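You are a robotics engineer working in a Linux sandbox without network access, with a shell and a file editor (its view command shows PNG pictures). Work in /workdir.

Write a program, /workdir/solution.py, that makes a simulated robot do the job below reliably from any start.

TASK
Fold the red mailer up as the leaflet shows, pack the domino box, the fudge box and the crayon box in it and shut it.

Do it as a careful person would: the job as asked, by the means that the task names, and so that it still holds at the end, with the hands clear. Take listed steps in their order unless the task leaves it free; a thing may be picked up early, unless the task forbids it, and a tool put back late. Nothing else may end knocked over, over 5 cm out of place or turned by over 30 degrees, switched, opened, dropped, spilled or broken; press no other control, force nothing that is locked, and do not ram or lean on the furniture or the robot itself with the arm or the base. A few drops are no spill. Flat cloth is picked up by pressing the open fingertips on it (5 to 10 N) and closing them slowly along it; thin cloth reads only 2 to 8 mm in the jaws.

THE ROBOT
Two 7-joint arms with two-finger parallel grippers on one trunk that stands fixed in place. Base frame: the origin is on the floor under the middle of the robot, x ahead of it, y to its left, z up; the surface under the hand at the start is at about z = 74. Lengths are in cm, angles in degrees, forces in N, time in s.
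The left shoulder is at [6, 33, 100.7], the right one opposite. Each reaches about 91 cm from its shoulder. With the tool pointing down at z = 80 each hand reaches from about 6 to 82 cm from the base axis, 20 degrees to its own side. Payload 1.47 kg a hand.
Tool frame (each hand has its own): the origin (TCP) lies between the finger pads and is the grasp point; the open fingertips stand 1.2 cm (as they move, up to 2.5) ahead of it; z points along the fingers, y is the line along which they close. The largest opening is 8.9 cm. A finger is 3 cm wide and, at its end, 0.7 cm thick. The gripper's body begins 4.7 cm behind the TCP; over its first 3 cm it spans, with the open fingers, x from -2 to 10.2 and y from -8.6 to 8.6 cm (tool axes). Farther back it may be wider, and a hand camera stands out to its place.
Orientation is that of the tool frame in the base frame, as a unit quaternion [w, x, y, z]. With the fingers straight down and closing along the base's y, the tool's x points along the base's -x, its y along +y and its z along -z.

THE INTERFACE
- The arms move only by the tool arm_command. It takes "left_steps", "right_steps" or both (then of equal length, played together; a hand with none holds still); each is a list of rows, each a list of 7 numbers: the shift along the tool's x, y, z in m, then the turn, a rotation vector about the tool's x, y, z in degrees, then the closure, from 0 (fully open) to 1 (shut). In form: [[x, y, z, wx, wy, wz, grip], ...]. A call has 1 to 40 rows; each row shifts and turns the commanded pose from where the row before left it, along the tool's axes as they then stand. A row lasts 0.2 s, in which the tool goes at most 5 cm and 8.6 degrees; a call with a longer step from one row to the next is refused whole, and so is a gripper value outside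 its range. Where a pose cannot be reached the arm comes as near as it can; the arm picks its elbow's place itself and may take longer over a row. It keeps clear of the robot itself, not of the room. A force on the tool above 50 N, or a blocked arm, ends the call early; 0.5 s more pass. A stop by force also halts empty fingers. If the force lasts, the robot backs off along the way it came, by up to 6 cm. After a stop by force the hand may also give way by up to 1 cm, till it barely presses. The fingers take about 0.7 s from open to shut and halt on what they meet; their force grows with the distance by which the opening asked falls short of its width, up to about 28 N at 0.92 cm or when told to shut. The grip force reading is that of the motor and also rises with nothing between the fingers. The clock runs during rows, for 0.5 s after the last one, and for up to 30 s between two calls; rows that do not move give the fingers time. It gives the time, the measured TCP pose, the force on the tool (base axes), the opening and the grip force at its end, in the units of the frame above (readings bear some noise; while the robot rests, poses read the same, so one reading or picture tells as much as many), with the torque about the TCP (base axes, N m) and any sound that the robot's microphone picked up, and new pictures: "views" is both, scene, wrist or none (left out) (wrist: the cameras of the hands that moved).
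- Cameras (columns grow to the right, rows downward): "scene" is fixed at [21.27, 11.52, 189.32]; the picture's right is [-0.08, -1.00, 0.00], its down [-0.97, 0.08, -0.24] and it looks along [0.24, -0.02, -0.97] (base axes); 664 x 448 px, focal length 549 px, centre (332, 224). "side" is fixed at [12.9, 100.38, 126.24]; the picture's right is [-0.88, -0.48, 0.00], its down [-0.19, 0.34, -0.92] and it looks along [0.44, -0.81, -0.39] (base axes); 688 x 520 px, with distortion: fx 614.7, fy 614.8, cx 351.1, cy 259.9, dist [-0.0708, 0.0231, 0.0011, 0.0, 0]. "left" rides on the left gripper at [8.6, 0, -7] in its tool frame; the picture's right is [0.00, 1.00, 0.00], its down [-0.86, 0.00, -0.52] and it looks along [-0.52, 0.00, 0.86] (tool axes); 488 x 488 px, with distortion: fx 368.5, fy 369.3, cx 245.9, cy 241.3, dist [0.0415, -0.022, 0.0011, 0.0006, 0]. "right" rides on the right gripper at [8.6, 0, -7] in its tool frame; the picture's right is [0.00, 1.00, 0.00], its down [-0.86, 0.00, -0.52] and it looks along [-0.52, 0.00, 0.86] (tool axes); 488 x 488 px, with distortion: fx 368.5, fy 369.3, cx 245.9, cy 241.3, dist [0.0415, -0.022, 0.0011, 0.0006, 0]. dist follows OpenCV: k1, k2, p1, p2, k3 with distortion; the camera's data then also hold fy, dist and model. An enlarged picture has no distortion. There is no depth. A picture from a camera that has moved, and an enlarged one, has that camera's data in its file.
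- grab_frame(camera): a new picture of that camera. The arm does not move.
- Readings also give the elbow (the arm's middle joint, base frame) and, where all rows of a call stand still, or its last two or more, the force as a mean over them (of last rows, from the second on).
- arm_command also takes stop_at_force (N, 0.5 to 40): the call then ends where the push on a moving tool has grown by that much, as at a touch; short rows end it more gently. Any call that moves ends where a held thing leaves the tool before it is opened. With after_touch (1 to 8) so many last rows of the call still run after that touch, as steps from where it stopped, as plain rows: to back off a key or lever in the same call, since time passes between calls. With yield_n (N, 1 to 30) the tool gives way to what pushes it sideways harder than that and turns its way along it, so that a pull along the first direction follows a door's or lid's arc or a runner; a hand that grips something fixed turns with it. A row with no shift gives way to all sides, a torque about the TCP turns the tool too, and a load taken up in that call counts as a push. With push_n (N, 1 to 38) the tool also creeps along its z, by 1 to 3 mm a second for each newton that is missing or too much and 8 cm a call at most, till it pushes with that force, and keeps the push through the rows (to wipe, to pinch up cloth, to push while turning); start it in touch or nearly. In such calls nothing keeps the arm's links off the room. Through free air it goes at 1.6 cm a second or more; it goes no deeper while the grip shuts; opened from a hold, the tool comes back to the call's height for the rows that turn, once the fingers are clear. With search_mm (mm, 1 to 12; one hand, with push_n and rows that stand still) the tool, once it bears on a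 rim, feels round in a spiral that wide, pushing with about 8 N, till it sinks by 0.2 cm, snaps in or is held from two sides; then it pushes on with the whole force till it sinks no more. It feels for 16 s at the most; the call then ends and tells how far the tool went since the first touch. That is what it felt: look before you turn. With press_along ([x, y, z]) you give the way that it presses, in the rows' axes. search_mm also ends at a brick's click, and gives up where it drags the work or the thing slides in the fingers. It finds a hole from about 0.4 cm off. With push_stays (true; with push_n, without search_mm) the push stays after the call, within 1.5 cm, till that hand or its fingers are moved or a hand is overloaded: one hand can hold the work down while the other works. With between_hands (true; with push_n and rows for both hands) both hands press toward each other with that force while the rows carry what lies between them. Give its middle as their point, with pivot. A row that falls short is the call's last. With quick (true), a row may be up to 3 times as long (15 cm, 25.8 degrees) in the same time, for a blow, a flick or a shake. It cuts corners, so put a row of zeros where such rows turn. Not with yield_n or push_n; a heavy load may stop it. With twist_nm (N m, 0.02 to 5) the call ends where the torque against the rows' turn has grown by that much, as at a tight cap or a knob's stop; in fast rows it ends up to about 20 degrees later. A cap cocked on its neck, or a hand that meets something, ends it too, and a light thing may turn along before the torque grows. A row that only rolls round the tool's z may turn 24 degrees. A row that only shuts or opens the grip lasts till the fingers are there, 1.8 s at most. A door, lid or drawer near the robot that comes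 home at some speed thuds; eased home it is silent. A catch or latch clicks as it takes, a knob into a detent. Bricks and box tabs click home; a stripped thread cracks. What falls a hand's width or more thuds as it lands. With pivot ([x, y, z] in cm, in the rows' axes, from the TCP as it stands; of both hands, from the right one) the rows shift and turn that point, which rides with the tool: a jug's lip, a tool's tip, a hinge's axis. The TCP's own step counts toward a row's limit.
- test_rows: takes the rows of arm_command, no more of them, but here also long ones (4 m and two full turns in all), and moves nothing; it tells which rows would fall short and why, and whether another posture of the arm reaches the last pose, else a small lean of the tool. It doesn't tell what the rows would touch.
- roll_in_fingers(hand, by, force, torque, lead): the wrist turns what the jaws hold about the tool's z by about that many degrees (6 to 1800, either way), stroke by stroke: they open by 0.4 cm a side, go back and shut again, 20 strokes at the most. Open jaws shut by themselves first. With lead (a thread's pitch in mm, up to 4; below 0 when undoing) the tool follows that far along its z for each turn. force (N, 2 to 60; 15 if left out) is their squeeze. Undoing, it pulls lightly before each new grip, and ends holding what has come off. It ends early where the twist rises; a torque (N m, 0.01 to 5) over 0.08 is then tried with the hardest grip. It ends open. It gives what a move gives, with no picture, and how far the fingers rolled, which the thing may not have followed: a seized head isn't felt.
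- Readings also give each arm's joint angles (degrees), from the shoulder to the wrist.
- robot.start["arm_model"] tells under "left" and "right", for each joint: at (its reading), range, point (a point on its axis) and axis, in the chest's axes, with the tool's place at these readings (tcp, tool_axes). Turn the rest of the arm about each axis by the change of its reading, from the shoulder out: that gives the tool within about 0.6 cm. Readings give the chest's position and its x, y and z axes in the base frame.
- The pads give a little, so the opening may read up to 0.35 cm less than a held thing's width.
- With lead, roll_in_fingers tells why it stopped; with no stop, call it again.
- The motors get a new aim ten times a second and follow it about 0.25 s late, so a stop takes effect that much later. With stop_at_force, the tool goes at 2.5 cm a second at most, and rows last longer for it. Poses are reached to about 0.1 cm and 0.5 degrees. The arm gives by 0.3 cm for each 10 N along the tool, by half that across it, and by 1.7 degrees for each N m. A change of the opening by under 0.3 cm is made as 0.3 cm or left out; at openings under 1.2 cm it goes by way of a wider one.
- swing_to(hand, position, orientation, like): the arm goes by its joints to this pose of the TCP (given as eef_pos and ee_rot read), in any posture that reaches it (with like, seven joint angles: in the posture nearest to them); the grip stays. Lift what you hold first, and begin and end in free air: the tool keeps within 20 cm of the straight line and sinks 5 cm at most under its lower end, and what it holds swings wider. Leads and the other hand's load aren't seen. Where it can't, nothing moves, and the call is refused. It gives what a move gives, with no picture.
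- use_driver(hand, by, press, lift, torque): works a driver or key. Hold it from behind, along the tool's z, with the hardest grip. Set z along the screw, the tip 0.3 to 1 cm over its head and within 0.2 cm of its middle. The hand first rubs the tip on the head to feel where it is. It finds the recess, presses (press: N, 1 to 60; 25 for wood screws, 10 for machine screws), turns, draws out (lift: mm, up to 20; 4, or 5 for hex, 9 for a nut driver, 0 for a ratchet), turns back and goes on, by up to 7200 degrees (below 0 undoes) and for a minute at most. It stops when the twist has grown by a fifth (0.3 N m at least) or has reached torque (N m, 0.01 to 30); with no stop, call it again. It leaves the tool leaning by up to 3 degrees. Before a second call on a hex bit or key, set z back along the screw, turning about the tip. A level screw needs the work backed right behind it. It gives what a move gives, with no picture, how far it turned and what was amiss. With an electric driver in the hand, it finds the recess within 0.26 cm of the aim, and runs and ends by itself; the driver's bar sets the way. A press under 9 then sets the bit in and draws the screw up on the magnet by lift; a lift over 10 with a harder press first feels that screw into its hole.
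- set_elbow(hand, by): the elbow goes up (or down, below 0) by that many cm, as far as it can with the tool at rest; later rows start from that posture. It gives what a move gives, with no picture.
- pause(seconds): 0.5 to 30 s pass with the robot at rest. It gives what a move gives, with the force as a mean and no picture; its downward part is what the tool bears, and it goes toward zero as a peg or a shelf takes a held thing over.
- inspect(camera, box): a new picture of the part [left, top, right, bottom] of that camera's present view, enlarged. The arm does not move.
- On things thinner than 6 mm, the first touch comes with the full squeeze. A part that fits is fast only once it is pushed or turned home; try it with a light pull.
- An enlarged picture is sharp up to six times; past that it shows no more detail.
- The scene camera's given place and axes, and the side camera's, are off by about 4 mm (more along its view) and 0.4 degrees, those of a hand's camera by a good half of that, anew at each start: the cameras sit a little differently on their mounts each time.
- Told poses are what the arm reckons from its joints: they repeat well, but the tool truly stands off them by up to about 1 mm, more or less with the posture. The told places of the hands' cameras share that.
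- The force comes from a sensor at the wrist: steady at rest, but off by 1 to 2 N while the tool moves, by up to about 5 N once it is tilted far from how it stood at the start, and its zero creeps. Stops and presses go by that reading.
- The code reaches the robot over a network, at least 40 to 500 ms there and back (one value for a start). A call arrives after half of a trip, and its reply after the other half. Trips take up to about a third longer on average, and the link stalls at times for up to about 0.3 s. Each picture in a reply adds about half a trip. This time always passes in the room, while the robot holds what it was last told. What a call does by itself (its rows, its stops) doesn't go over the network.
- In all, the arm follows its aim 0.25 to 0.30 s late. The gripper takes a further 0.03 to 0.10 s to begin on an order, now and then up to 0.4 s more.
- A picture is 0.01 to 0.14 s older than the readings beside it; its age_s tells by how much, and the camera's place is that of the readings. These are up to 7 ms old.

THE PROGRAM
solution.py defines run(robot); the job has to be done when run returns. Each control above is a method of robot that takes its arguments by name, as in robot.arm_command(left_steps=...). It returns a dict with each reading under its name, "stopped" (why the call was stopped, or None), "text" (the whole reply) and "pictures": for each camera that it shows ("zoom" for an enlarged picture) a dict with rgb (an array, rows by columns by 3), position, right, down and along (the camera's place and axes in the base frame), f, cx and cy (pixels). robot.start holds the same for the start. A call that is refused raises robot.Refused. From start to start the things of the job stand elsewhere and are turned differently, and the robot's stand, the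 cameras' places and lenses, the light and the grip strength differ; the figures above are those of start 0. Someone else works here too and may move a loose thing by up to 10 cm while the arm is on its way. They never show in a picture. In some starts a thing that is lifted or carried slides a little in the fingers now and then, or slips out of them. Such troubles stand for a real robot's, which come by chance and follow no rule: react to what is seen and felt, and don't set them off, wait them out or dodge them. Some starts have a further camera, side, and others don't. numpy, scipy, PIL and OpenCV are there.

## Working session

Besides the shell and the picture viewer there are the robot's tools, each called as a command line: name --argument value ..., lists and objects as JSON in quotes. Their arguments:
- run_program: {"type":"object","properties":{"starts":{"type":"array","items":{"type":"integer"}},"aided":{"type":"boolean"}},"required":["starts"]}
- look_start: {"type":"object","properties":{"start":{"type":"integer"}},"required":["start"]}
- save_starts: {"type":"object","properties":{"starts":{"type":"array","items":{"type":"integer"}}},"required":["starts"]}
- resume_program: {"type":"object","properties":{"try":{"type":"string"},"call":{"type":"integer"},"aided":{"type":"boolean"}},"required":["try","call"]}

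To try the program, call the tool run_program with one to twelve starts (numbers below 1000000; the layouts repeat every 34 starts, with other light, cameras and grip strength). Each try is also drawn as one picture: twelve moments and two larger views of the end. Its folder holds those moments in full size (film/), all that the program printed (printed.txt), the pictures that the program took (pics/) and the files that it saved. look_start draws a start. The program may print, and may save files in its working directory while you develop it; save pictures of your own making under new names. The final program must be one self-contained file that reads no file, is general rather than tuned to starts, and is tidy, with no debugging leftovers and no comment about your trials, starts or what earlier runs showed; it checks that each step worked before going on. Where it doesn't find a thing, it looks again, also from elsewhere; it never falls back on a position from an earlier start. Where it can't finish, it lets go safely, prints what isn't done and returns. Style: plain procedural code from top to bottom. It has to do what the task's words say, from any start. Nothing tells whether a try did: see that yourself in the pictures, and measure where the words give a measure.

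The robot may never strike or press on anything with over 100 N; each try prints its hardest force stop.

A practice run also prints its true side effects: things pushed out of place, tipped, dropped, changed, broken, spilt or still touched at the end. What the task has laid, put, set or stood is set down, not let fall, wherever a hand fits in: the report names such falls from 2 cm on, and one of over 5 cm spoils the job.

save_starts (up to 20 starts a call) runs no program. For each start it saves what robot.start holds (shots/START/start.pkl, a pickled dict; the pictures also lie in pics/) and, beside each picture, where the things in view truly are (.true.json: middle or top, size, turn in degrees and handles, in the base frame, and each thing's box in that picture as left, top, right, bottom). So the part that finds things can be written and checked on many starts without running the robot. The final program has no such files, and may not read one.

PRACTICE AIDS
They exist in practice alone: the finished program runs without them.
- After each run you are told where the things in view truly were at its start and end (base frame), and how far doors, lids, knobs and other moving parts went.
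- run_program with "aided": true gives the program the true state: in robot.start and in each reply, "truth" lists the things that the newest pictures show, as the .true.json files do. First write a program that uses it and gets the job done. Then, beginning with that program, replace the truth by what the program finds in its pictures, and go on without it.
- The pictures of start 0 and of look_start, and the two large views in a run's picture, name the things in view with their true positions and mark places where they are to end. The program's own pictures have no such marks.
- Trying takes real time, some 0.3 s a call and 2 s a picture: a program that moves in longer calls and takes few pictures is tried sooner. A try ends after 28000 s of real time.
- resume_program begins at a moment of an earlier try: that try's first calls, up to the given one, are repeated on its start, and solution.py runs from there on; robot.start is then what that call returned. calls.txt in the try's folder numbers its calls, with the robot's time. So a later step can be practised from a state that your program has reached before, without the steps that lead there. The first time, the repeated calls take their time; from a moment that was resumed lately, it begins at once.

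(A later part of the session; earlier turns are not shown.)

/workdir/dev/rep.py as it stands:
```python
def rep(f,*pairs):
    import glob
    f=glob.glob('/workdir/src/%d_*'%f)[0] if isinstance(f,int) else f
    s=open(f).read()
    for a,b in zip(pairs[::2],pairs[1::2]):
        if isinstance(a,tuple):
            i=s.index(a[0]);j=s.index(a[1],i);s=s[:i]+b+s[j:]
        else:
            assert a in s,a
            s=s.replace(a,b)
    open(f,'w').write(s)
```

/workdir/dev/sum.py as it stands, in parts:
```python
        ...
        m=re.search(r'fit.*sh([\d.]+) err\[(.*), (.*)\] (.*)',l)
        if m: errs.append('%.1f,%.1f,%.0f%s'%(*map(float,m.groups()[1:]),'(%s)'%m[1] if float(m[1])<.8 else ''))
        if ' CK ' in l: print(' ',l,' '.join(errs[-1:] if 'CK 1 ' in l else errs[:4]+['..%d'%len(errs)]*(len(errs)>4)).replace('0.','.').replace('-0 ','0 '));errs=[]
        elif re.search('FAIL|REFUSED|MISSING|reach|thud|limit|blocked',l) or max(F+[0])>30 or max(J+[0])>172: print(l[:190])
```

run_program --starts '[4,22,13,17,33,2]' --aided true

```text
start 4: the program ran to its end; ended at 731 s after 320 calls; force stops 0; side effects: none; picture: runs/058_start4/film.png
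truly, at the start (base frame, cm): red mailer middle [46.8, -0.9, 74.1], turned 145.0 degrees; domino box middle [62.7, -40.2, 74.8], turned -40.0 degrees; red mailer inside top [46.5, -1.3, 74.3], turned 145.0 degrees; fudge box middle [42.9, 31.0, 74.8], turned 90.0 degrees; crayon box middle [40.5, -35.3, 74.8], turned 121.0 degrees; red mailer right front ear middle [43.3, 12.0, 74.1], turned to -0.0 degrees (shut 90.0, open 0.0); red mailer front wall middle [51.8, 6.2, 74.1], turned to 0.0 degrees (shut 90.0, open 0.0); red mailer right outer wall middle [36.9, 5.9, 74.1], turned to -0.0 degrees (shut 90.0, open 0.0); red mailer right wall top middle [33.6, 8.2, 74.1], turned to -0.0 degrees (shut 90.0, open 0.0); red mailer right inner wall middle [30.5, 10.4, 74.1], turned to -0.0 degrees (shut 90.0, open 0.0); red mailer right back ear middle [33.4, -2.1, 74.1], turned to 0.0 degrees (shut 90.0, open 0.0); red mailer left front ear middle [60.1, 0.3, 74.1], turned to -0.0 degrees (shut 90.0, open 0.0); red mailer back wall middle [41.7, -8.2, 74.1], turned to -0.0 degrees (shut 90.0, open 0.0); red mailer left lid wing middle [44.9, -20.8, 74.1], turned to 0.0 degrees (shut 90.0, open 0.0); red mailer left outer wall middle [56.6, -7.8, 74.1], turned to -0.0 degrees (shut 90.0, open 0.0); red mailer tuck flap middle [32.0, -22.0, 74.1], turned to -0.0 degrees (shut 90.0, open 0.0)
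truly, at the end (base frame, cm): red mailer middle [45.7, -1.3, 74.1], turned -91.0 degrees; domino box middle [45.6, -1.4, 75.1], turned 89.0 degrees; red mailer inside top [46.1, -1.3, 74.3], turned -91.0 degrees; fudge box middle [45.6, -1.4, 76.7], turned 89.0 degrees; crayon box middle [45.6, -1.3, 78.3], turned -91.0 degrees
truly, parts that move: red mailer right front ear turns from 90 (shut) to 0 (open) degrees: -0 at the start, -0.3 to 172 on the way, 89.5 at the end; red mailer front wall turns from 90 (shut) to 0 (open) degrees: 0 at the start, 0 to 90.4 on the way, 89.3 at the end; red mailer right outer wall turns from 90 (shut) to 0 (open) degrees: -0 at the start, -0.1 to 90.4 on the way, 89.6 at the end; red mailer right wall top turns from 90 (shut) to 0 (open) degrees: -0 at the start, -0 to 99.2 on the way, 93.2 at the end; red mailer right inner wall turns from 90 (shut) to 0 (open) degrees: -0 at the start, -0 to 99.1 on the way, 86.2 at the end; red mailer right back ear turns from 90 (shut) to 0 (open) degrees: 0 at the start, -1.4 to 164.5 on the way, 89.5 at the end; red mailer left front ear turns from 90 (shut) to 0 (open) degrees: -0 at the start, -0.3 to 171.3 on the way, 89.5 at the end; red mailer back wall turns from 90 (shut) to 0 (open) degrees: -0 at the start, -0 to 91 on the way, 91 at the end
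The mailer is folded, packed and shut.

start 22: the program ran to its end; ended at 775 s after 316 calls; force stops 0; side effects: none; picture: runs/058_start22/film.png
truly, at the start (base frame, cm): red mailer middle [46.1, 8.5, 74.1], turned 65.0 degrees; domino box middle [51.7, -21.9, 74.8], turned -55.0 degrees; red mailer inside top [45.7, 8.7, 74.3], turned 65.0 degrees; fudge box middle [53.7, 44.6, 74.8], turned -141.0 degrees; crayon box middle [68.7, -16.3, 74.8], turned 29.0 degrees; red mailer right back ear middle [42.5, 21.5, 74.1], turned to 0.0 degrees (shut 90.0, open 0.0); red mailer right lid wing middle [34.4, 24.7, 74.1], turned to 0.0 degrees (shut 90.0, open 0.0); red mailer back wall middle [38.1, 12.2, 74.1], turned to -0.0 degrees (shut 90.0, open 0.0); red mailer right outer wall middle [51.1, 19.5, 74.1], turned to -0.0 degrees (shut 90.0, open 0.0); red mailer left inner wall middle [37.8, -9.5, 74.1], turned to 0.0 degrees (shut 90.0, open 0.0); red mailer right wall top middle [52.7, 23.1, 74.1], turned to 0.0 degrees (shut 90.0, open 0.0); red mailer left wall top middle [39.4, -6.0, 74.1], turned to 0.0 degrees (shut 90.0, open 0.0); red mailer lid middle [30.2, 15.8, 74.1], turned to -0.0 degrees (shut 90.0, open 0.0); red mailer right inner wall middle [54.3, 26.6, 74.1], turned to 0.0 degrees (shut 90.0, open 0.0); red mailer left outer wall middle [41.1, -2.4, 74.1], turned to -0.0 degrees (shut 90.0, open 0.0); red mailer left front ear middle [49.7, -4.4, 74.1], turned to -0.0 degrees (shut 90.0, open 0.0)
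truly, at the end (base frame, cm): red mailer middle [47.7, -0.4, 74.1], turned -89.0 degrees; domino box middle [47.4, -0.3, 75.1], turned 91.0 degrees; red mailer inside top [48.1, -0.4, 74.3], turned -89.0 degrees; fudge box middle [47.5, -0.5, 76.7], turned 91.0 degrees; crayon box middle [47.6, -0.3, 78.3], turned 90.0 degrees
truly, parts that move: red mailer right back ear turns from 90 (shut) to 0 (open) degrees: 0 at the start, -1.2 to 166.7 on the way, 89.5 at the end; red mailer right lid wing turns from 90 (shut) to 0 (open) degrees: 0 at the start, 0 to 172 on the way, 94.7 at the end; red mailer back wall turns from 90 (shut) to 0 (open) degrees: -0 at the start, -0 to 90.7 on the way, 89.9 at the end; red mailer right outer wall turns from 90 (shut) to 0 (open) degrees: -0 at the start, -0 to 90.4 on the way, 89.6 at the end; red mailer left inner wall turns from 90 (shut) to 0 (open) degrees: 0 at the start, 0 to 99.2 on the way, 88.9 at the end; red mailer right wall top turns from 90 (shut) to 0 (open) degrees: 0 at the start, 0 to 99.3 on the way, 89.6 at the end; red mailer left wall top turns from 90 (shut) to 0 (open) degrees: 0 at the start, 0 to 99.1 on the way, 90.5 at the end; red mailer lid turns from 90 (shut) to 0 (open) degrees: -0 at the start, -79.2 to 91.5 on the way, 91.5 at the end
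The mailer is folded, packed and shut.

start 13: the program ran to its end; ended at 722 s after 322 calls; force stops 0; side effects: none; picture: runs/058_start13/film.png
truly, at the start (base frame, cm): red mailer middle [56.1, 0.1, 74.1], turned -109.0 degrees; domino box middle [55.6, -29.8, 74.8], turned -137.0 degrees; red mailer inside top [56.5, 0.0, 74.3], turned -109.0 degrees; fudge box middle [79.4, 24.9, 74.8], turned 32.0 degrees; crayon box middle [80.9, -35.3, 74.8], turned 108.0 degrees; red mailer right inner wall middle [49.5, -18.6, 74.1], turned to 0.0 degrees (shut 90.0, open 0.0); red mailer right wall top middle [50.8, -14.9, 74.1], turned to 0.0 degrees (shut 90.0, open 0.0); red mailer right outer wall middle [52.1, -11.2, 74.1], turned to -0.0 degrees (shut 90.0, open 0.0); red mailer left front ear middle [51.3, 12.7, 74.1], turned to -0.0 degrees (shut 90.0, open 0.0); red mailer right back ear middle [60.9, -12.4, 74.1], turned to 0.0 degrees (shut 90.0, open 0.0); red mailer front wall middle [47.8, 3.0, 74.1], turned to -0.0 degrees (shut 90.0, open 0.0); red mailer right front ear middle [44.5, -6.7, 74.1], turned to -0.0 degrees (shut 90.0, open 0.0); red mailer left outer wall middle [60.0, 11.5, 74.1], turned to -0.0 degrees (shut 90.0, open 0.0); red mailer left wall top middle [61.4, 15.2, 74.1], turned to 0.0 degrees (shut 90.0, open 0.0); red mailer right lid wing middle [69.2, -14.9, 74.1], turned to 0.0 degrees (shut 90.0, open 0.0); red mailer left inner wall middle [62.6, 18.9, 74.1], turned to 0.0 degrees (shut 90.0, open 0.0)
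truly, at the end (base frame, cm): red mailer middle [52.8, 0.3, 74.1], turned -90.0 degrees; domino box middle [52.7, 0.4, 75.1], turned -89.0 degrees; red mailer inside top [53.2, 0.3, 74.3], turned -90.0 degrees; fudge box middle [52.7, 0.6, 76.7], turned -89.0 degrees; crayon box middle [52.6, 0.4, 78.3], turned -90.0 degrees
truly, parts that move: red mailer right inner wall turns from 90 (shut) to 0 (open) degrees: 0 at the start, 0 to 110.6 on the way, 89.6 at the end; red mailer right wall top turns from 90 (shut) to 0 (open) degrees: 0 at the start, 0 to 99.2 on the way, 89.9 at the end; red mailer right outer wall turns from 90 (shut) to 0 (open) degrees: -0 at the start, -0.1 to 90.4 on the way, 89.6 at the end; red mailer left front ear turns from 90 (shut) to 0 (open) degrees: -0 at the start, -0.4 to 172 on the way, 89.5 at the end; red mailer right back ear turns from 90 (shut) to 0 (open) degrees: 0 at the start, -1 to 164.7 on the way, 89.5 at the end; red mailer front wall turns from 90 (shut) to 0 (open) degrees: -0 at the start, -0 to 90.5 on the way, 89.4 at the end; red mailer right front ear turns from 90 (shut) to 0 (open) degrees: -0 at the start, -0.3 to 172 on the way, 89.5 at the end; red mailer left outer wall turns from 90 (shut) to 0 (open) degrees: -0 at the start, -0 to 90.4 on the way, 89.6 at the end
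The mailer is folded, packed and shut.

start 17: the program ran to its end; ended at 746 s after 314 calls; force stops 0; side effects: none; picture: runs/058_start17/film.png
truly, at the start (base frame, cm): red mailer middle [44.8, 6.5, 74.1], turned 143.0 degrees; domino box middle [49.3, -34.3, 74.8], turned 4.0 degrees; red mailer inside top [44.5, 6.1, 74.3], turned 143.0 degrees; fudge box middle [64.6, 32.4, 74.8], turned -178.0 degrees; crayon box middle [70.6, -18.6, 74.8], turned -96.0 degrees; red mailer left lid wing middle [42.3, -13.4, 74.1], turned to 0.0 degrees (shut 90.0, open 0.0); red mailer right front ear middle [41.7, 19.5, 74.1], turned to -0.0 degrees (shut 90.0, open 0.0); red mailer front wall middle [50.0, 13.5, 74.1], turned to -0.0 degrees (shut 90.0, open 0.0); red mailer right outer wall middle [35.1, 13.6, 74.1], turned to -0.0 degrees (shut 90.0, open 0.0); red mailer left back ear middle [47.8, -6.6, 74.1], turned to 0.0 degrees (shut 90.0, open 0.0); red mailer right wall top middle [31.9, 16.0, 74.1], turned to -0.0 degrees (shut 90.0, open 0.0); red mailer lid middle [34.3, -7.5, 74.1], turned to -0.0 degrees (shut 90.0, open 0.0); red mailer tuck flap middle [29.4, -14.2, 74.1], turned to -0.0 degrees (shut 90.0, open 0.0); red mailer right inner wall middle [28.8, 18.3, 74.1], turned to -0.0 degrees (shut 90.0, open 0.0); red mailer back wall middle [39.5, -0.6, 74.1], turned to -0.0 degrees (shut 90.0, open 0.0); red mailer right back ear middle [31.4, 5.7, 74.1], turned to 0.0 degrees (shut 90.0, open 0.0)
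truly, at the end (base frame, cm): red mailer middle [49.1, -0.4, 74.1], turned -89.0 degrees; domino box middle [49.1, -0.2, 75.1], turned 91.0 degrees; red mailer inside top [49.5, -0.3, 74.3], turned -89.0 degrees; fudge box middle [49.1, -0.2, 76.7], turned 91.0 degrees; crayon box middle [49.1, 0.0, 78.3], turned -89.0 degrees
truly, parts that move: red mailer left lid wing turns from 90 (shut) to 0 (open) degrees: 0 at the start, 0 to 172 on the way, 93.1 at the end; red mailer right front ear turns from 90 (shut) to 0 (open) degrees: -0 at the start, -0.6 to 172 on the way, 89.5 at the end; red mailer front wall turns from 90 (shut) to 0 (open) degrees: -0 at the start, -0 to 90.1 on the way, 89.4 at the end; red mailer right outer wall turns from 90 (shut) to 0 (open) degrees: -0 at the start, -0.1 to 90.4 on the way, 89.6 at the end; red mailer left back ear turns from 90 (shut) to 0 (open) degrees: 0 at the start, -0.9 to 172 on the way, 89.5 at the end; red mailer right wall top turns from 90 (shut) to 0 (open) degrees: -0 at the start, -0 to 99 on the way, 92.8 at the end; red mailer lid turns from 90 (shut) to 0 (open) degrees: -0 at the start, -79.2 to 90.9 on the way, 90.9 at the end; red mailer tuck flap turns from 90 (shut) to 0 (open) degrees: -0 at the start, -0 to 107.1 on the way, 88.7 at the end
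The mailer is folded, packed and shut.

start 33: the program ran to its end; ended at 696 s after 293 calls; force stops 0; side effects: none; picture: runs/058_start33/film.png
truly, at the start (base frame, cm): red mailer middle [57.4, 0.6, 74.1], turned -100.0 degrees; domino box middle [57.2, -42.0, 74.8], turned 13.0 degrees; red mailer inside top [57.8, 0.5, 74.3], turned -100.0 degrees; fudge box middle [55.8, 38.5, 74.8], turned 2.0 degrees; crayon box middle [39.4, -21.8, 74.8], turned -23.0 degrees; red mailer right inner wall middle [53.9, -19.0, 74.1], turned to 0.0 degrees (shut 90.0, open 0.0); red mailer right wall top middle [54.6, -15.2, 74.1], turned to 0.0 degrees (shut 90.0, open 0.0); red mailer right front ear middle [47.1, -8.0, 74.1], turned to -0.0 degrees (shut 90.0, open 0.0); red mailer right outer wall middle [55.3, -11.3, 74.1], turned to -0.0 degrees (shut 90.0, open 0.0); red mailer left front ear middle [50.7, 12.2, 74.1], turned to -0.0 degrees (shut 90.0, open 0.0); red mailer right back ear middle [64.1, -11.1, 74.1], turned to 0.0 degrees (shut 90.0, open 0.0); red mailer front wall middle [48.8, 2.1, 74.1], turned to 0.0 degrees (shut 90.0, open 0.0); red mailer left outer wall middle [59.5, 12.4, 74.1], turned to -0.0 degrees (shut 90.0, open 0.0); red mailer left wall top middle [60.2, 16.3, 74.1], turned to 0.0 degrees (shut 90.0, open 0.0); red mailer left inner wall middle [60.9, 20.1, 74.1], turned to 0.0 degrees (shut 90.0, open 0.0); red mailer back wall middle [66.1, -1.0, 74.1], turned to -0.0 degrees (shut 90.0, open 0.0)
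truly, at the end (base frame, cm): red mailer middle [48.3, -0.8, 74.1], turned -89.0 degrees; domino box middle [48.2, -0.8, 75.1], turned 91.0 degrees; red mailer inside top [48.7, -0.8, 74.3], turned -89.0 degrees; fudge box middle [48.1, -0.9, 76.7], turned -89.0 degrees; crayon box middle [48.2, -0.9, 78.3], turned 90.0 degrees
truly, parts that move: red mailer right inner wall turns from 90 (shut) to 0 (open) degrees: 0 at the start, -0.1 to 110.5 on the way, 88.3 at the end; red mailer right wall top turns from 90 (shut) to 0 (open) degrees: 0 at the start, -0.1 to 99.1 on the way, 91.1 at the end; red mailer right front ear turns from 90 (shut) to 0 (open) degrees: -0 at the start, -0.4 to 172 on the way, 89.5 at the end; red mailer right outer wall turns from 90 (shut) to 0 (open) degrees: -0 at the start, -0.2 to 90.4 on the way, 89.6 at the end; red mailer left front ear turns from 90 (shut) to 0 (open) degrees: -0 at the start, -0.4 to 172 on the way, 89.5 at the end; red mailer right back ear turns from 90 (shut) to 0 (open) degrees: 0 at the start, -1.2 to 162.9 on the way, 89.5 at the end; red mailer front wall turns from 90 (shut) to 0 (open) degrees: 0 at the start, 0 to 90.7 on the way, 89.5 at the end; red mailer left outer wall turns from 90 (shut) to 0 (open) degrees: -0 at the start, -0 to 90.3 on the way, 89.6 at the end
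The mailer is folded, packed and shut.

start 2: the program ran to its end; ended at 877 s after 369 calls; force stops 0; side effects: gift crayons on the floor; gift crayons was dropped, not set down; crayon box was let fall 74 cm into its place; picture: runs/058_start2/film.png
truly, at the start (base frame, cm): red mailer middle [53.3, 13.0, 74.1], turned -112.0 degrees; domino box middle [47.2, -19.8, 74.8], turned 16.0 degrees; red mailer inside top [53.7, 12.9, 74.3], turned -112.0 degrees; fudge box middle [73.8, 30.6, 74.8], turned -146.0 degrees; crayon box middle [75.1, -21.8, 74.8], turned -13.0 degrees; red mailer right inner wall middle [45.7, -5.3, 74.1], turned to 0.0 degrees (shut 90.0, open 0.0); red mailer right wall top middle [47.2, -1.7, 74.1], turned to 0.0 degrees (shut 90.0, open 0.0); red mailer right outer wall middle [48.7, 1.9, 74.1], turned to -0.0 degrees (shut 90.0, open 0.0); red mailer right back ear middle [57.4, 0.2, 74.1], turned to 0.0 degrees (shut 90.0, open 0.0); red mailer right front ear middle [41.4, 6.8, 74.1], turned to -0.0 degrees (shut 90.0, open 0.0); red mailer right lid wing middle [65.5, -2.7, 74.1], turned to 0.0 degrees (shut 90.0, open 0.0); red mailer left front ear middle [49.2, 25.8, 74.1], turned to -0.0 degrees (shut 90.0, open 0.0); red mailer front wall middle [45.2, 16.4, 74.1], turned to -0.0 degrees (shut 90.0, open 0.0); red mailer back wall middle [61.4, 9.7, 74.1], turned to -0.0 degrees (shut 90.0, open 0.0); red mailer left outer wall middle [57.9, 24.1, 74.1], turned to -0.0 degrees (shut 90.0, open 0.0); red mailer left wall top middle [59.4, 27.8, 74.1], turned to 0.0 degrees (shut 90.0, open 0.0)
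truly, at the end (base frame, cm): red mailer middle [48.1, 0.5, 74.1], turned -92.0 degrees; domino box middle [48.1, 0.7, 75.1], turned 88.0 degrees; red mailer inside top [48.5, 0.5, 74.3], turned -92.0 degrees; fudge box middle [48.1, 0.5, 76.7], turned 87.0 degrees; crayon box middle [16.2, -59.7, 0.8], turned 87.0 degrees
truly, parts that move: red mailer right inner wall turns from 90 (shut) to 0 (open) degrees: 0 at the start, -0.2 to 100 on the way, 86.3 at the end; red mailer right wall top turns from 90 (shut) to 0 (open) degrees: 0 at the start, 0 to 98.9 on the way, 93.1 at the end; red mailer right outer wall turns from 90 (shut) to 0 (open) degrees: -0 at the start, -0.1 to 90.4 on the way, 89.6 at the end; red mailer right back ear turns from 90 (shut) to 0 (open) degrees: 0 at the start, -1.2 to 166.7 on the way, 89.5 at the end; red mailer right front ear turns from 90 (shut) to 0 (open) degrees: -0 at the start, -0.5 to 172 on the way, 89.5 at the end; red mailer right lid wing turns from 90 (shut) to 0 (open) degrees: 0 at the start, 0 to 172 on the way, 95.2 at the end; red mailer left front ear turns from 90 (shut) to 0 (open) degrees: -0 at the start, -0.5 to 172 on the way, 89.5 at the end; red mailer front wall turns from 90 (shut) to 0 (open) degrees: -0 at the start, -0 to 91.3 on the way, 89.4 at the end
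Trouble while packing the crayon box: the crayon box can't be found.
Trouble while packing the crayon box: the crayon box can't be found.
Not done: packing the crayon box, shutting the lid
```

```bash
cd /workdir && python3 dev/sum.py 58 | awk '/ CK /{ $1="";$2="";$4="";$5=""; printf "%s |", $0; next} {print ""; print}' | sed -E 's/ +/ /g' | grep -v '^$'
```

```text
## 058_start13 The mailer is folded, packed and shut. 
 1 -.2,.1,-0 | 2 -.2,-.0,0 | 3 -.1,.1,0 -.2,.0,0 | 4 -.2,.1,0 -.2,.1,0 -.2,.1,1 | 5 -.2,.1,0 | 6 -.1,.0,-0 | 7 -.1,.1,0 -.2,.0,0 -.2,-.0,1 | 8 -.3,.0,1 -.3,.0,1(.72) -.3,.0,1(.71) -.3,.0,1 ..5 | 9 -.3,.0,1 -.3,.0,1(.72) -.3,.0,1(.71) -.3,.0,1 ..6 | 10 -.2,.0,0 -.2,.0,0 -.2,.0,0 -.2,.0,0 ..6 | 11 -.2,-.0,0 -.2,-.0,0 -.2,-.0,0(.79) -.2,-.0,0(.76) ..10 | 12 -.2,-.0,0 -.2,-.0,0 -.1,-.0,1 |
## 058_start17 The mailer is folded, packed and shut. 
 1 -.1,.1,-0 | 2 -.1,.1,-0 | 3 -.1,.0,0 -.1,.1,0 | 4 -.2,.1,0 -.1,.1,0 .1,.0,0 | 5 .0,.1,0 | 6 .0,.1,0 | 7 -.0,.2,1 -.1,.3,0 -.1,.3,0 | 8 -.1,.1,0 | 9 -.0,.1,0 .0,.1,0 | 10 -.1,.1,0 -.1,.1,-0 | 11 -.1,.1,0 -.1,.1,0 | 12 -.1,.1,0 -.1,.1,0 -.1,.0,-0(.77) -.1,.0,-0(.77) ..7 |
## 058_start2 Trouble while packing the crayon box: the crayon box can't be found. Trouble while packing
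 1 -.0,-.1,-1 | 2 .0,-.1,-0 | 3 .0,-.1,0 -.0,-.1,-0 | 4 .0,-.1,0 .0,-.1,0 .0,-.1,0 |
129 close_left_s:1101 |l[38. -2. 18.] g0.0 F[0 1 -1] J[-53 -19 34 140 37 55 -175] M[0.1 0.2] -0
 5 .0,-.1,-1 | 6 .0,.0,0 | 7 .1,.0,0 .0,-.0,0 -.0,-.1,-0 | 8 .0,-.1,0 .0,-.1,0 .0,-.1,-0(.70) .0,-.1,0 ..5 | 9 .0,-.1,0 -.0,-.1,-0 | 10 .0,-.0,0 .0,.0,-0 |
307 boxes MISSING
312 boxes MISSING
315 boxes MISSING
318 boxes MISSING
321 boxes MISSING
324 boxes MISSING
327 boxes MISSING
330 boxes MISSING
333 boxes MISSING
334 FAIL the crayon box can't be found
340 boxes MISSING
345 boxes MISSING
348 boxes MISSING
351 boxes MISSING
354 boxes MISSING
357 boxes MISSING
360 boxes MISSING
363 boxes MISSING
366 boxes MISSING
367 FAIL the crayon box can't be found
## 058_start22 The mailer is folded, packed and shut. 
 1 .1,-.2,-0 | 2 .0,-.2,-0 | 3 .1,-.2,0 .0,-.2,-0 | 4 -.0,-.1,0 .1,-.1,0 -.1,-.2,0 | 5 -.0,-.1,0 | 6 .1,-.1,-0 | 7 .1,-.1,0 .0,-.1,0 .0,-.1,0 .0,-.1,0 ..5 | 8 .1,-.2,0 .1,-.2,0 .1,-.2,0 .1,-.2,0 ..5 | 9 .1,-.2,0 .1,-.2,0 .1,-.2,0 .1,-.2,0 ..10 | 10 .1,-.2,0 .1,-.2,0 .1,-.2,0 .1,-.2,0 ..6 | 11 .0,-.1,0 .0,-.1,0 .0,-.1,0 .0,-.1,0 ..10 | 12 .0,-.1,0 .0,-.1,0 .0,-.1,0 .0,-.1,0 ..11 |
## 058_start33 The mailer is folded, packed and shut. 
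 1 .2,-.1,0 | 2 .2,-.0,-0 | 3 .3,-.1,0 .2,-.1,0 | 4 .2,-.1,0 .2,-.0,0 .3,-.1,-0 | 5 .3,-.1,-0 | 6 .2,-.1,-0 | 7 .2,-.0,0 .2,-.1,0 .2,-.1,-1 | 8 .2,-.1,0 .1,-.1,-0(.70) .2,-.1,0 .2,-.1,0 ..5 | 9 .2,-.1,0 .2,-.1,0 .2,-.1,0 .2,-.1,0 ..10 | 10 .2,-.0,0 .2,-.0,0 .2,-.0,0 .2,-.0,0 ..10 | 11 .1,-.1,0 .1,-.1,0 .1,-.1,0 .1,-.1,0 ..10 | 12 .2,-.1,0 .2,-.1,0 .2,-.1,0 .2,-.1,0 ..11 |
## 058_start4 The mailer is folded, packed and shut. 
 1 -.0,.0,0 | 2 -.1,.0,-0 | 3 .0,-.0,0 -.0,-.0,0 | 4 -.0,-.0,0 -.0,.0,0 -.1,.0,0 | 5 -.0,.0,-0 | 6 -.0,.0,-0 | 7 .1,.0,0 -.1,.1,0 -.1,-.0,-0 | 8 -.0,.1,0 -.0,.1,0 -.0,.1,0 -.0,.1,0 ..5 | 9 -.0,.1,0 -.0,.1,-0 | 10 .0,.1,0 .0,.1,0 .0,.1,0 .0,.1,0 ..6 | 11 .0,.1,0 .0,.1,-0 | 12 .0,.1,0 .0,.1,0 -.2,.0,0 -.2,.0,0 ..7 |
```

```bash
cd /workdir && python3 - <<'EOF'
import sys; sys.path.insert(0,'dev')
from rep import rep
rep('dev/sum.py', ("        if m: errs.append","        elif re.search('FAIL"), '''        if m and n>n1 and float(m[1])>best.get(n,(0,))[0]: best[n]=tuple(map(float,m.groups()))
        if 'slide_blank' in l and 'settle' not in l and '|r' in l and '|l' in l: cage+=1
        if ' CK ' in l:
            cks.append(n)
            if ' CK 1 ' in l: n1=n
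''', "    errs=[]\n", "    best={};cks=[];n1=9999;cage=0\n")
open('dev/sum.py','a').write('''    if not rng and best: print('  CK',*cks,'| cage calls',cage,'| min share %.2f max err %.2f %.2f %.1f'%(min(b[0] for b in best.values()),*[max(abs(b[i]) for b in best.values()) for i in(1,2,3)]),'| end',*[re.findall(r' %s-?\\d+'%k,open(d+'/log.txt').read())[-1:] for k in'LT'])
''')
EOF
python3 dev/sum.py 58 | grep "CK\|##" | cut -c1-150; python3 dev/sum.py 58.2 282-307; grep -n " 30[0-5] \|^30[0-5] " runs/058_start2/log.txt | grep park | sed -E 's/ +/ /g' | cut -c1-200
```

```text
## 058_start13 The mailer is folded, packed and shut. 
  CK 80 88 108 143 162 191 216 231 247 264 297 317 | cage calls 9 | min share 0.92 max err 0.27 0.10 0.7 | end [' L91'] [' T89']
## 058_start17 The mailer is folded, packed and shut. 
  CK 83 91 112 148 169 200 224 239 255 272 289 309 | cage calls 18 | min share 0.77 max err 0.16 0.34 0.6 | end [' L91'] [' T89']
## 058_start2 Trouble while packing the crayon box: the crayon box can't be found. Trouble while packing
  CK 63 71 92 128 157 189 214 229 245 262 | cage calls 9 | min share 0.85 max err 0.07 0.15 0.7 | end [' L-42'] [' T52']
## 058_start22 The mailer is folded, packed and shut. 
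  CK 84 92 113 148 169 200 226 241 257 274 291 311 | cage calls 18 | min share 0.91 max err 0.13 0.24 0.5 | end [' L92'] [' T88']
## 058_start33 The mailer is folded, packed and shut. 
  CK 64 72 92 127 148 177 203 218 234 251 268 288 | cage calls 9 | min share 0.91 max err 0.32 0.21 0.6 | end [' L92'] [' T88']
## 058_start4 The mailer is folded, packed and shut. 
  CK 84 92 112 148 169 204 228 243 259 276 293 315 | cage calls 18 | min share 0.93 max err 0.19 0.08 0.4 | end [' L89'] [' T90']
## 058_start2 Trouble while packing the crayon box: the crayon box can't be found. Trouble while packing
283 fit [48.1 0.5 -92.6 -109.7 106.1] len77 sh0.97 err[0.01, 0.0] -0.6
283 fit [50.1 -40. 85.1] len16 sh0.64
283 boxes c[50.1 -40. 85.1]err[0. 0.1 -4.9]
284 pick_up:741 |r[-0.1 -0. 11.3] g8.5 F[0 -1 0]
285 fit [49.8 -40.1 90.1] len24 sh0.78
285 boxes c[49.8 -40.1 90.1]err[-0.3 -0. 0.1]
286 pick_up:747 |r[0. 0.1 6.3] g8.5 F[0 -1 0]
287 pick_up:748 |r[-0. -0. 1.3] g8.5 F[0 -1 0]
288 pick_up:749 |r[-0. 0. 0.5] g4.9 F[0 0 1]
289 lower_into_m:1187 |r[-0. 0. 2.9] g4.9 F[0 -1 -1]
290 lower_into_m:1189 |r[26.1 -6. 3.2] g4.9 F[0 0 0]
291 fit [48.1 0.5 -92.6 -109.9 106.1] len76 sh0.96 err[0.0, 0.0] -0.6
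292 lower_into_m:1191 |r[-0. -0.1 5.6] g4.9 F[0 -1 -1]
293 lower_into_m:1193 |r[-0.1 0. 4.7] g4.9 F[0 -1 1] stopped in row 6 (right hand): the force on the tool changed by as much as was asked; the commanded pose now lies on 
294 lower_into_m:1199 |r[26.1 -6.1 3.2] g4.9 F[0 -1 0]
295 set_down:760 |r[26.1 -6.1 3.2] g4.9 F[0 -1 -1]
296 set_down:762 |r[26.1 -6.3 3.4] g4.9 F[0 0 -1]
299 set_down:764 |r[0.11, 0.08, 0.32] g3.8 F[0 -1 0]
300 let_go:347 |r[0.1 0.1 0.9] g7.0 F[0 -1 0]
301 let_go:348 |r[0.1 0.1 9.9] g7.0 F[0 -1 0]
307 fit [48.1 0.5 -92.6 -109.4 106.3] len77 sh0.97 err[0.01, 0.0] -0.6
307 boxes MISSING
347:302 set_down:766>park:323 |r[ 0.1 0.1 18. ] g7.0 F[ 0 -1 0] 
348:303 set_down:766>park:324 SW |r[ 17.9 -25.7 26. ] g7.0 F[0 0 0] 
349:304 survey:645>park:324 SW |l[ 98.2 -25.5 26. ] g4.9 F[-1 0 0] 
350:305 survey:645>park:324 SW |r[ 17.9 -25.8 26. ] g7.0 F[0 0 0] 
```

```bash
cd /workdir; wc -l src/*; python3 dev/sum.py 58.2 255-310
```

```text
  154 src/1_model.py
  196 src/2_motion.py
  336 src/3_vision.py
  117 src/4_boxes.py
  115 src/5_blank.py
  258 src/6_fold.py
  164 src/7_run.py
 1340 total
## 058_start2 Trouble while packing the crayon box: the crayon box can't be found. Trouble while packing
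255 pick_up:749 |l[-0.09, 0.01, 0.4] g4.4 F[0 -1 1]
256 lower_into_m:1187 |l[-0. 0. 2.8] g4.4 F[1 -1 0]
257 lower_into_m:1189 |l[26. -5.9 3.1] g4.4 F[0 0 0]
258 fit [48. 0.5 -92.3 -104.6 106.1] len77 sh0.97 err[0.01, 0.01] -0.3
259 lower_into_m:1191 |l[0. -0.1 3.9] g4.4 F[-1 0 0]
260 lower_into_m:1193 |l[0. 0. 2.3] g4.4 F[0 -1 1] stopped in row 7 (left hand): the force on the tool changed by as much as was asked; the commanded pose now lies on the
261 lower_into_m:1195 |l[-0. -0. 2.4] g4.9 F[-1 -1 0]
262 lower_into_m:1197 |l[24.1 -4.9 12.] g4.9 F[-1 -1 1]
262 CK 10 t 646.0
262 ===== pack
267 fit [48.1 0.5 -92.6 -109.5 105.9] len76 sh0.96 err[0.01, 0.01] -0.6
267 fit [74.8 -21.8 166.8] len26 sh1.00
267 boxes c[74.8 -21.8 166.8]err[-0.3 0. -0.2]
268 pick_up:741 |r[2.8 -0. 11.3] g8.6 F[1 -1 0]
269 fit [75.1 -21.4 167.2] len31 sh1.00
269 boxes c[75.1 -21.4 167.2]err[0. 0.4 0.2]
270 pick_up:747 |r[1.5 -0. 6.4] g8.6 F[0 0 0]
271 pick_up:748 |r[0.2 0.1 1.6] g8.6 F[1 -1 0]
272 pick_up:749 |r[-0.1 0.1 0.7] g5.0 F[0 0 0]
273 set_down:760 |r[-0. 0. 3.2] g5.0 F[1 0 -1]
274 set_down:762 |r[-0. 0. 3.2] g5.0 F[0 -1 0]
275 set_down:764 |r[-0. 0. 0.8] g5.0 F[0 0 1]
276 let_go:347 |r[0.1 0. 1.2] g7.1 F[0 0 0]
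277 let_go:348 |r[2.4 -0.1 9.9] g7.1 F[0 -1 0]
283 fit [48.1 0.5 -92.6 -109.7 106.1] len77 sh0.97 err[0.01, 0.0] -0.6
283 fit [50.1 -40. 85.1] len16 sh0.64
283 boxes c[50.1 -40. 85.1]err[0. 0.1 -4.9]
284 pick_up:741 |r[-0.1 -0. 11.3] g8.5 F[0 -1 0]
285 fit [49.8 -40.1 90.1] len24 sh0.78
285 boxes c[49.8 -40.1 90.1]err[-0.3 -0. 0.1]
286 pick_up:747 |r[0. 0.1 6.3] g8.5 F[0 -1 0]
287 pick_up:748 |r[-0. -0. 1.3] g8.5 F[0 -1 0]
288 pick_up:749 |r[-0. 0. 0.5] g4.9 F[0 0 1]
289 lower_into_m:1187 |r[-0. 0. 2.9] g4.9 F[0 -1 -1]
290 lower_into_m:1189 |r[26.1 -6. 3.2] g4.9 F[0 0 0]
291 fit [48.1 0.5 -92.6 -109.9 106.1] len76 sh0.96 err[0.0, 0.0] -0.6
292 lower_into_m:1191 |r[-0. -0.1 5.6] g4.9 F[0 -1 -1]
293 lower_into_m:1193 |r[-0.1 0. 4.7] g4.9 F[0 -1 1] stopped in row 6 (right hand): the force on the tool changed by as much as was asked; the commanded pose now lies on 
294 lower_into_m:1199 |r[26.1 -6.1 3.2] g4.9 F[0 -1 0]
295 set_down:760 |r[26.1 -6.1 3.2] g4.9 F[0 -1 -1]
296 set_down:762 |r[26.1 -6.3 3.4] g4.9 F[0 0 -1]
299 set_down:764 |r[0.11, 0.08, 0.32] g3.8 F[0 -1 0]
300 let_go:347 |r[0.1 0.1 0.9] g7.0 F[0 -1 0]
301 let_go:348 |r[0.1 0.1 9.9] g7.0 F[0 -1 0]
307 fit [48.1 0.5 -92.6 -109.4 106.3] len77 sh0.97 err[0.01, 0.0] -0.6
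307 boxes MISSING
308 seen_inside:1207 |r[-0.1 -2. 24.1] g0.0 F[0 0 0]
```

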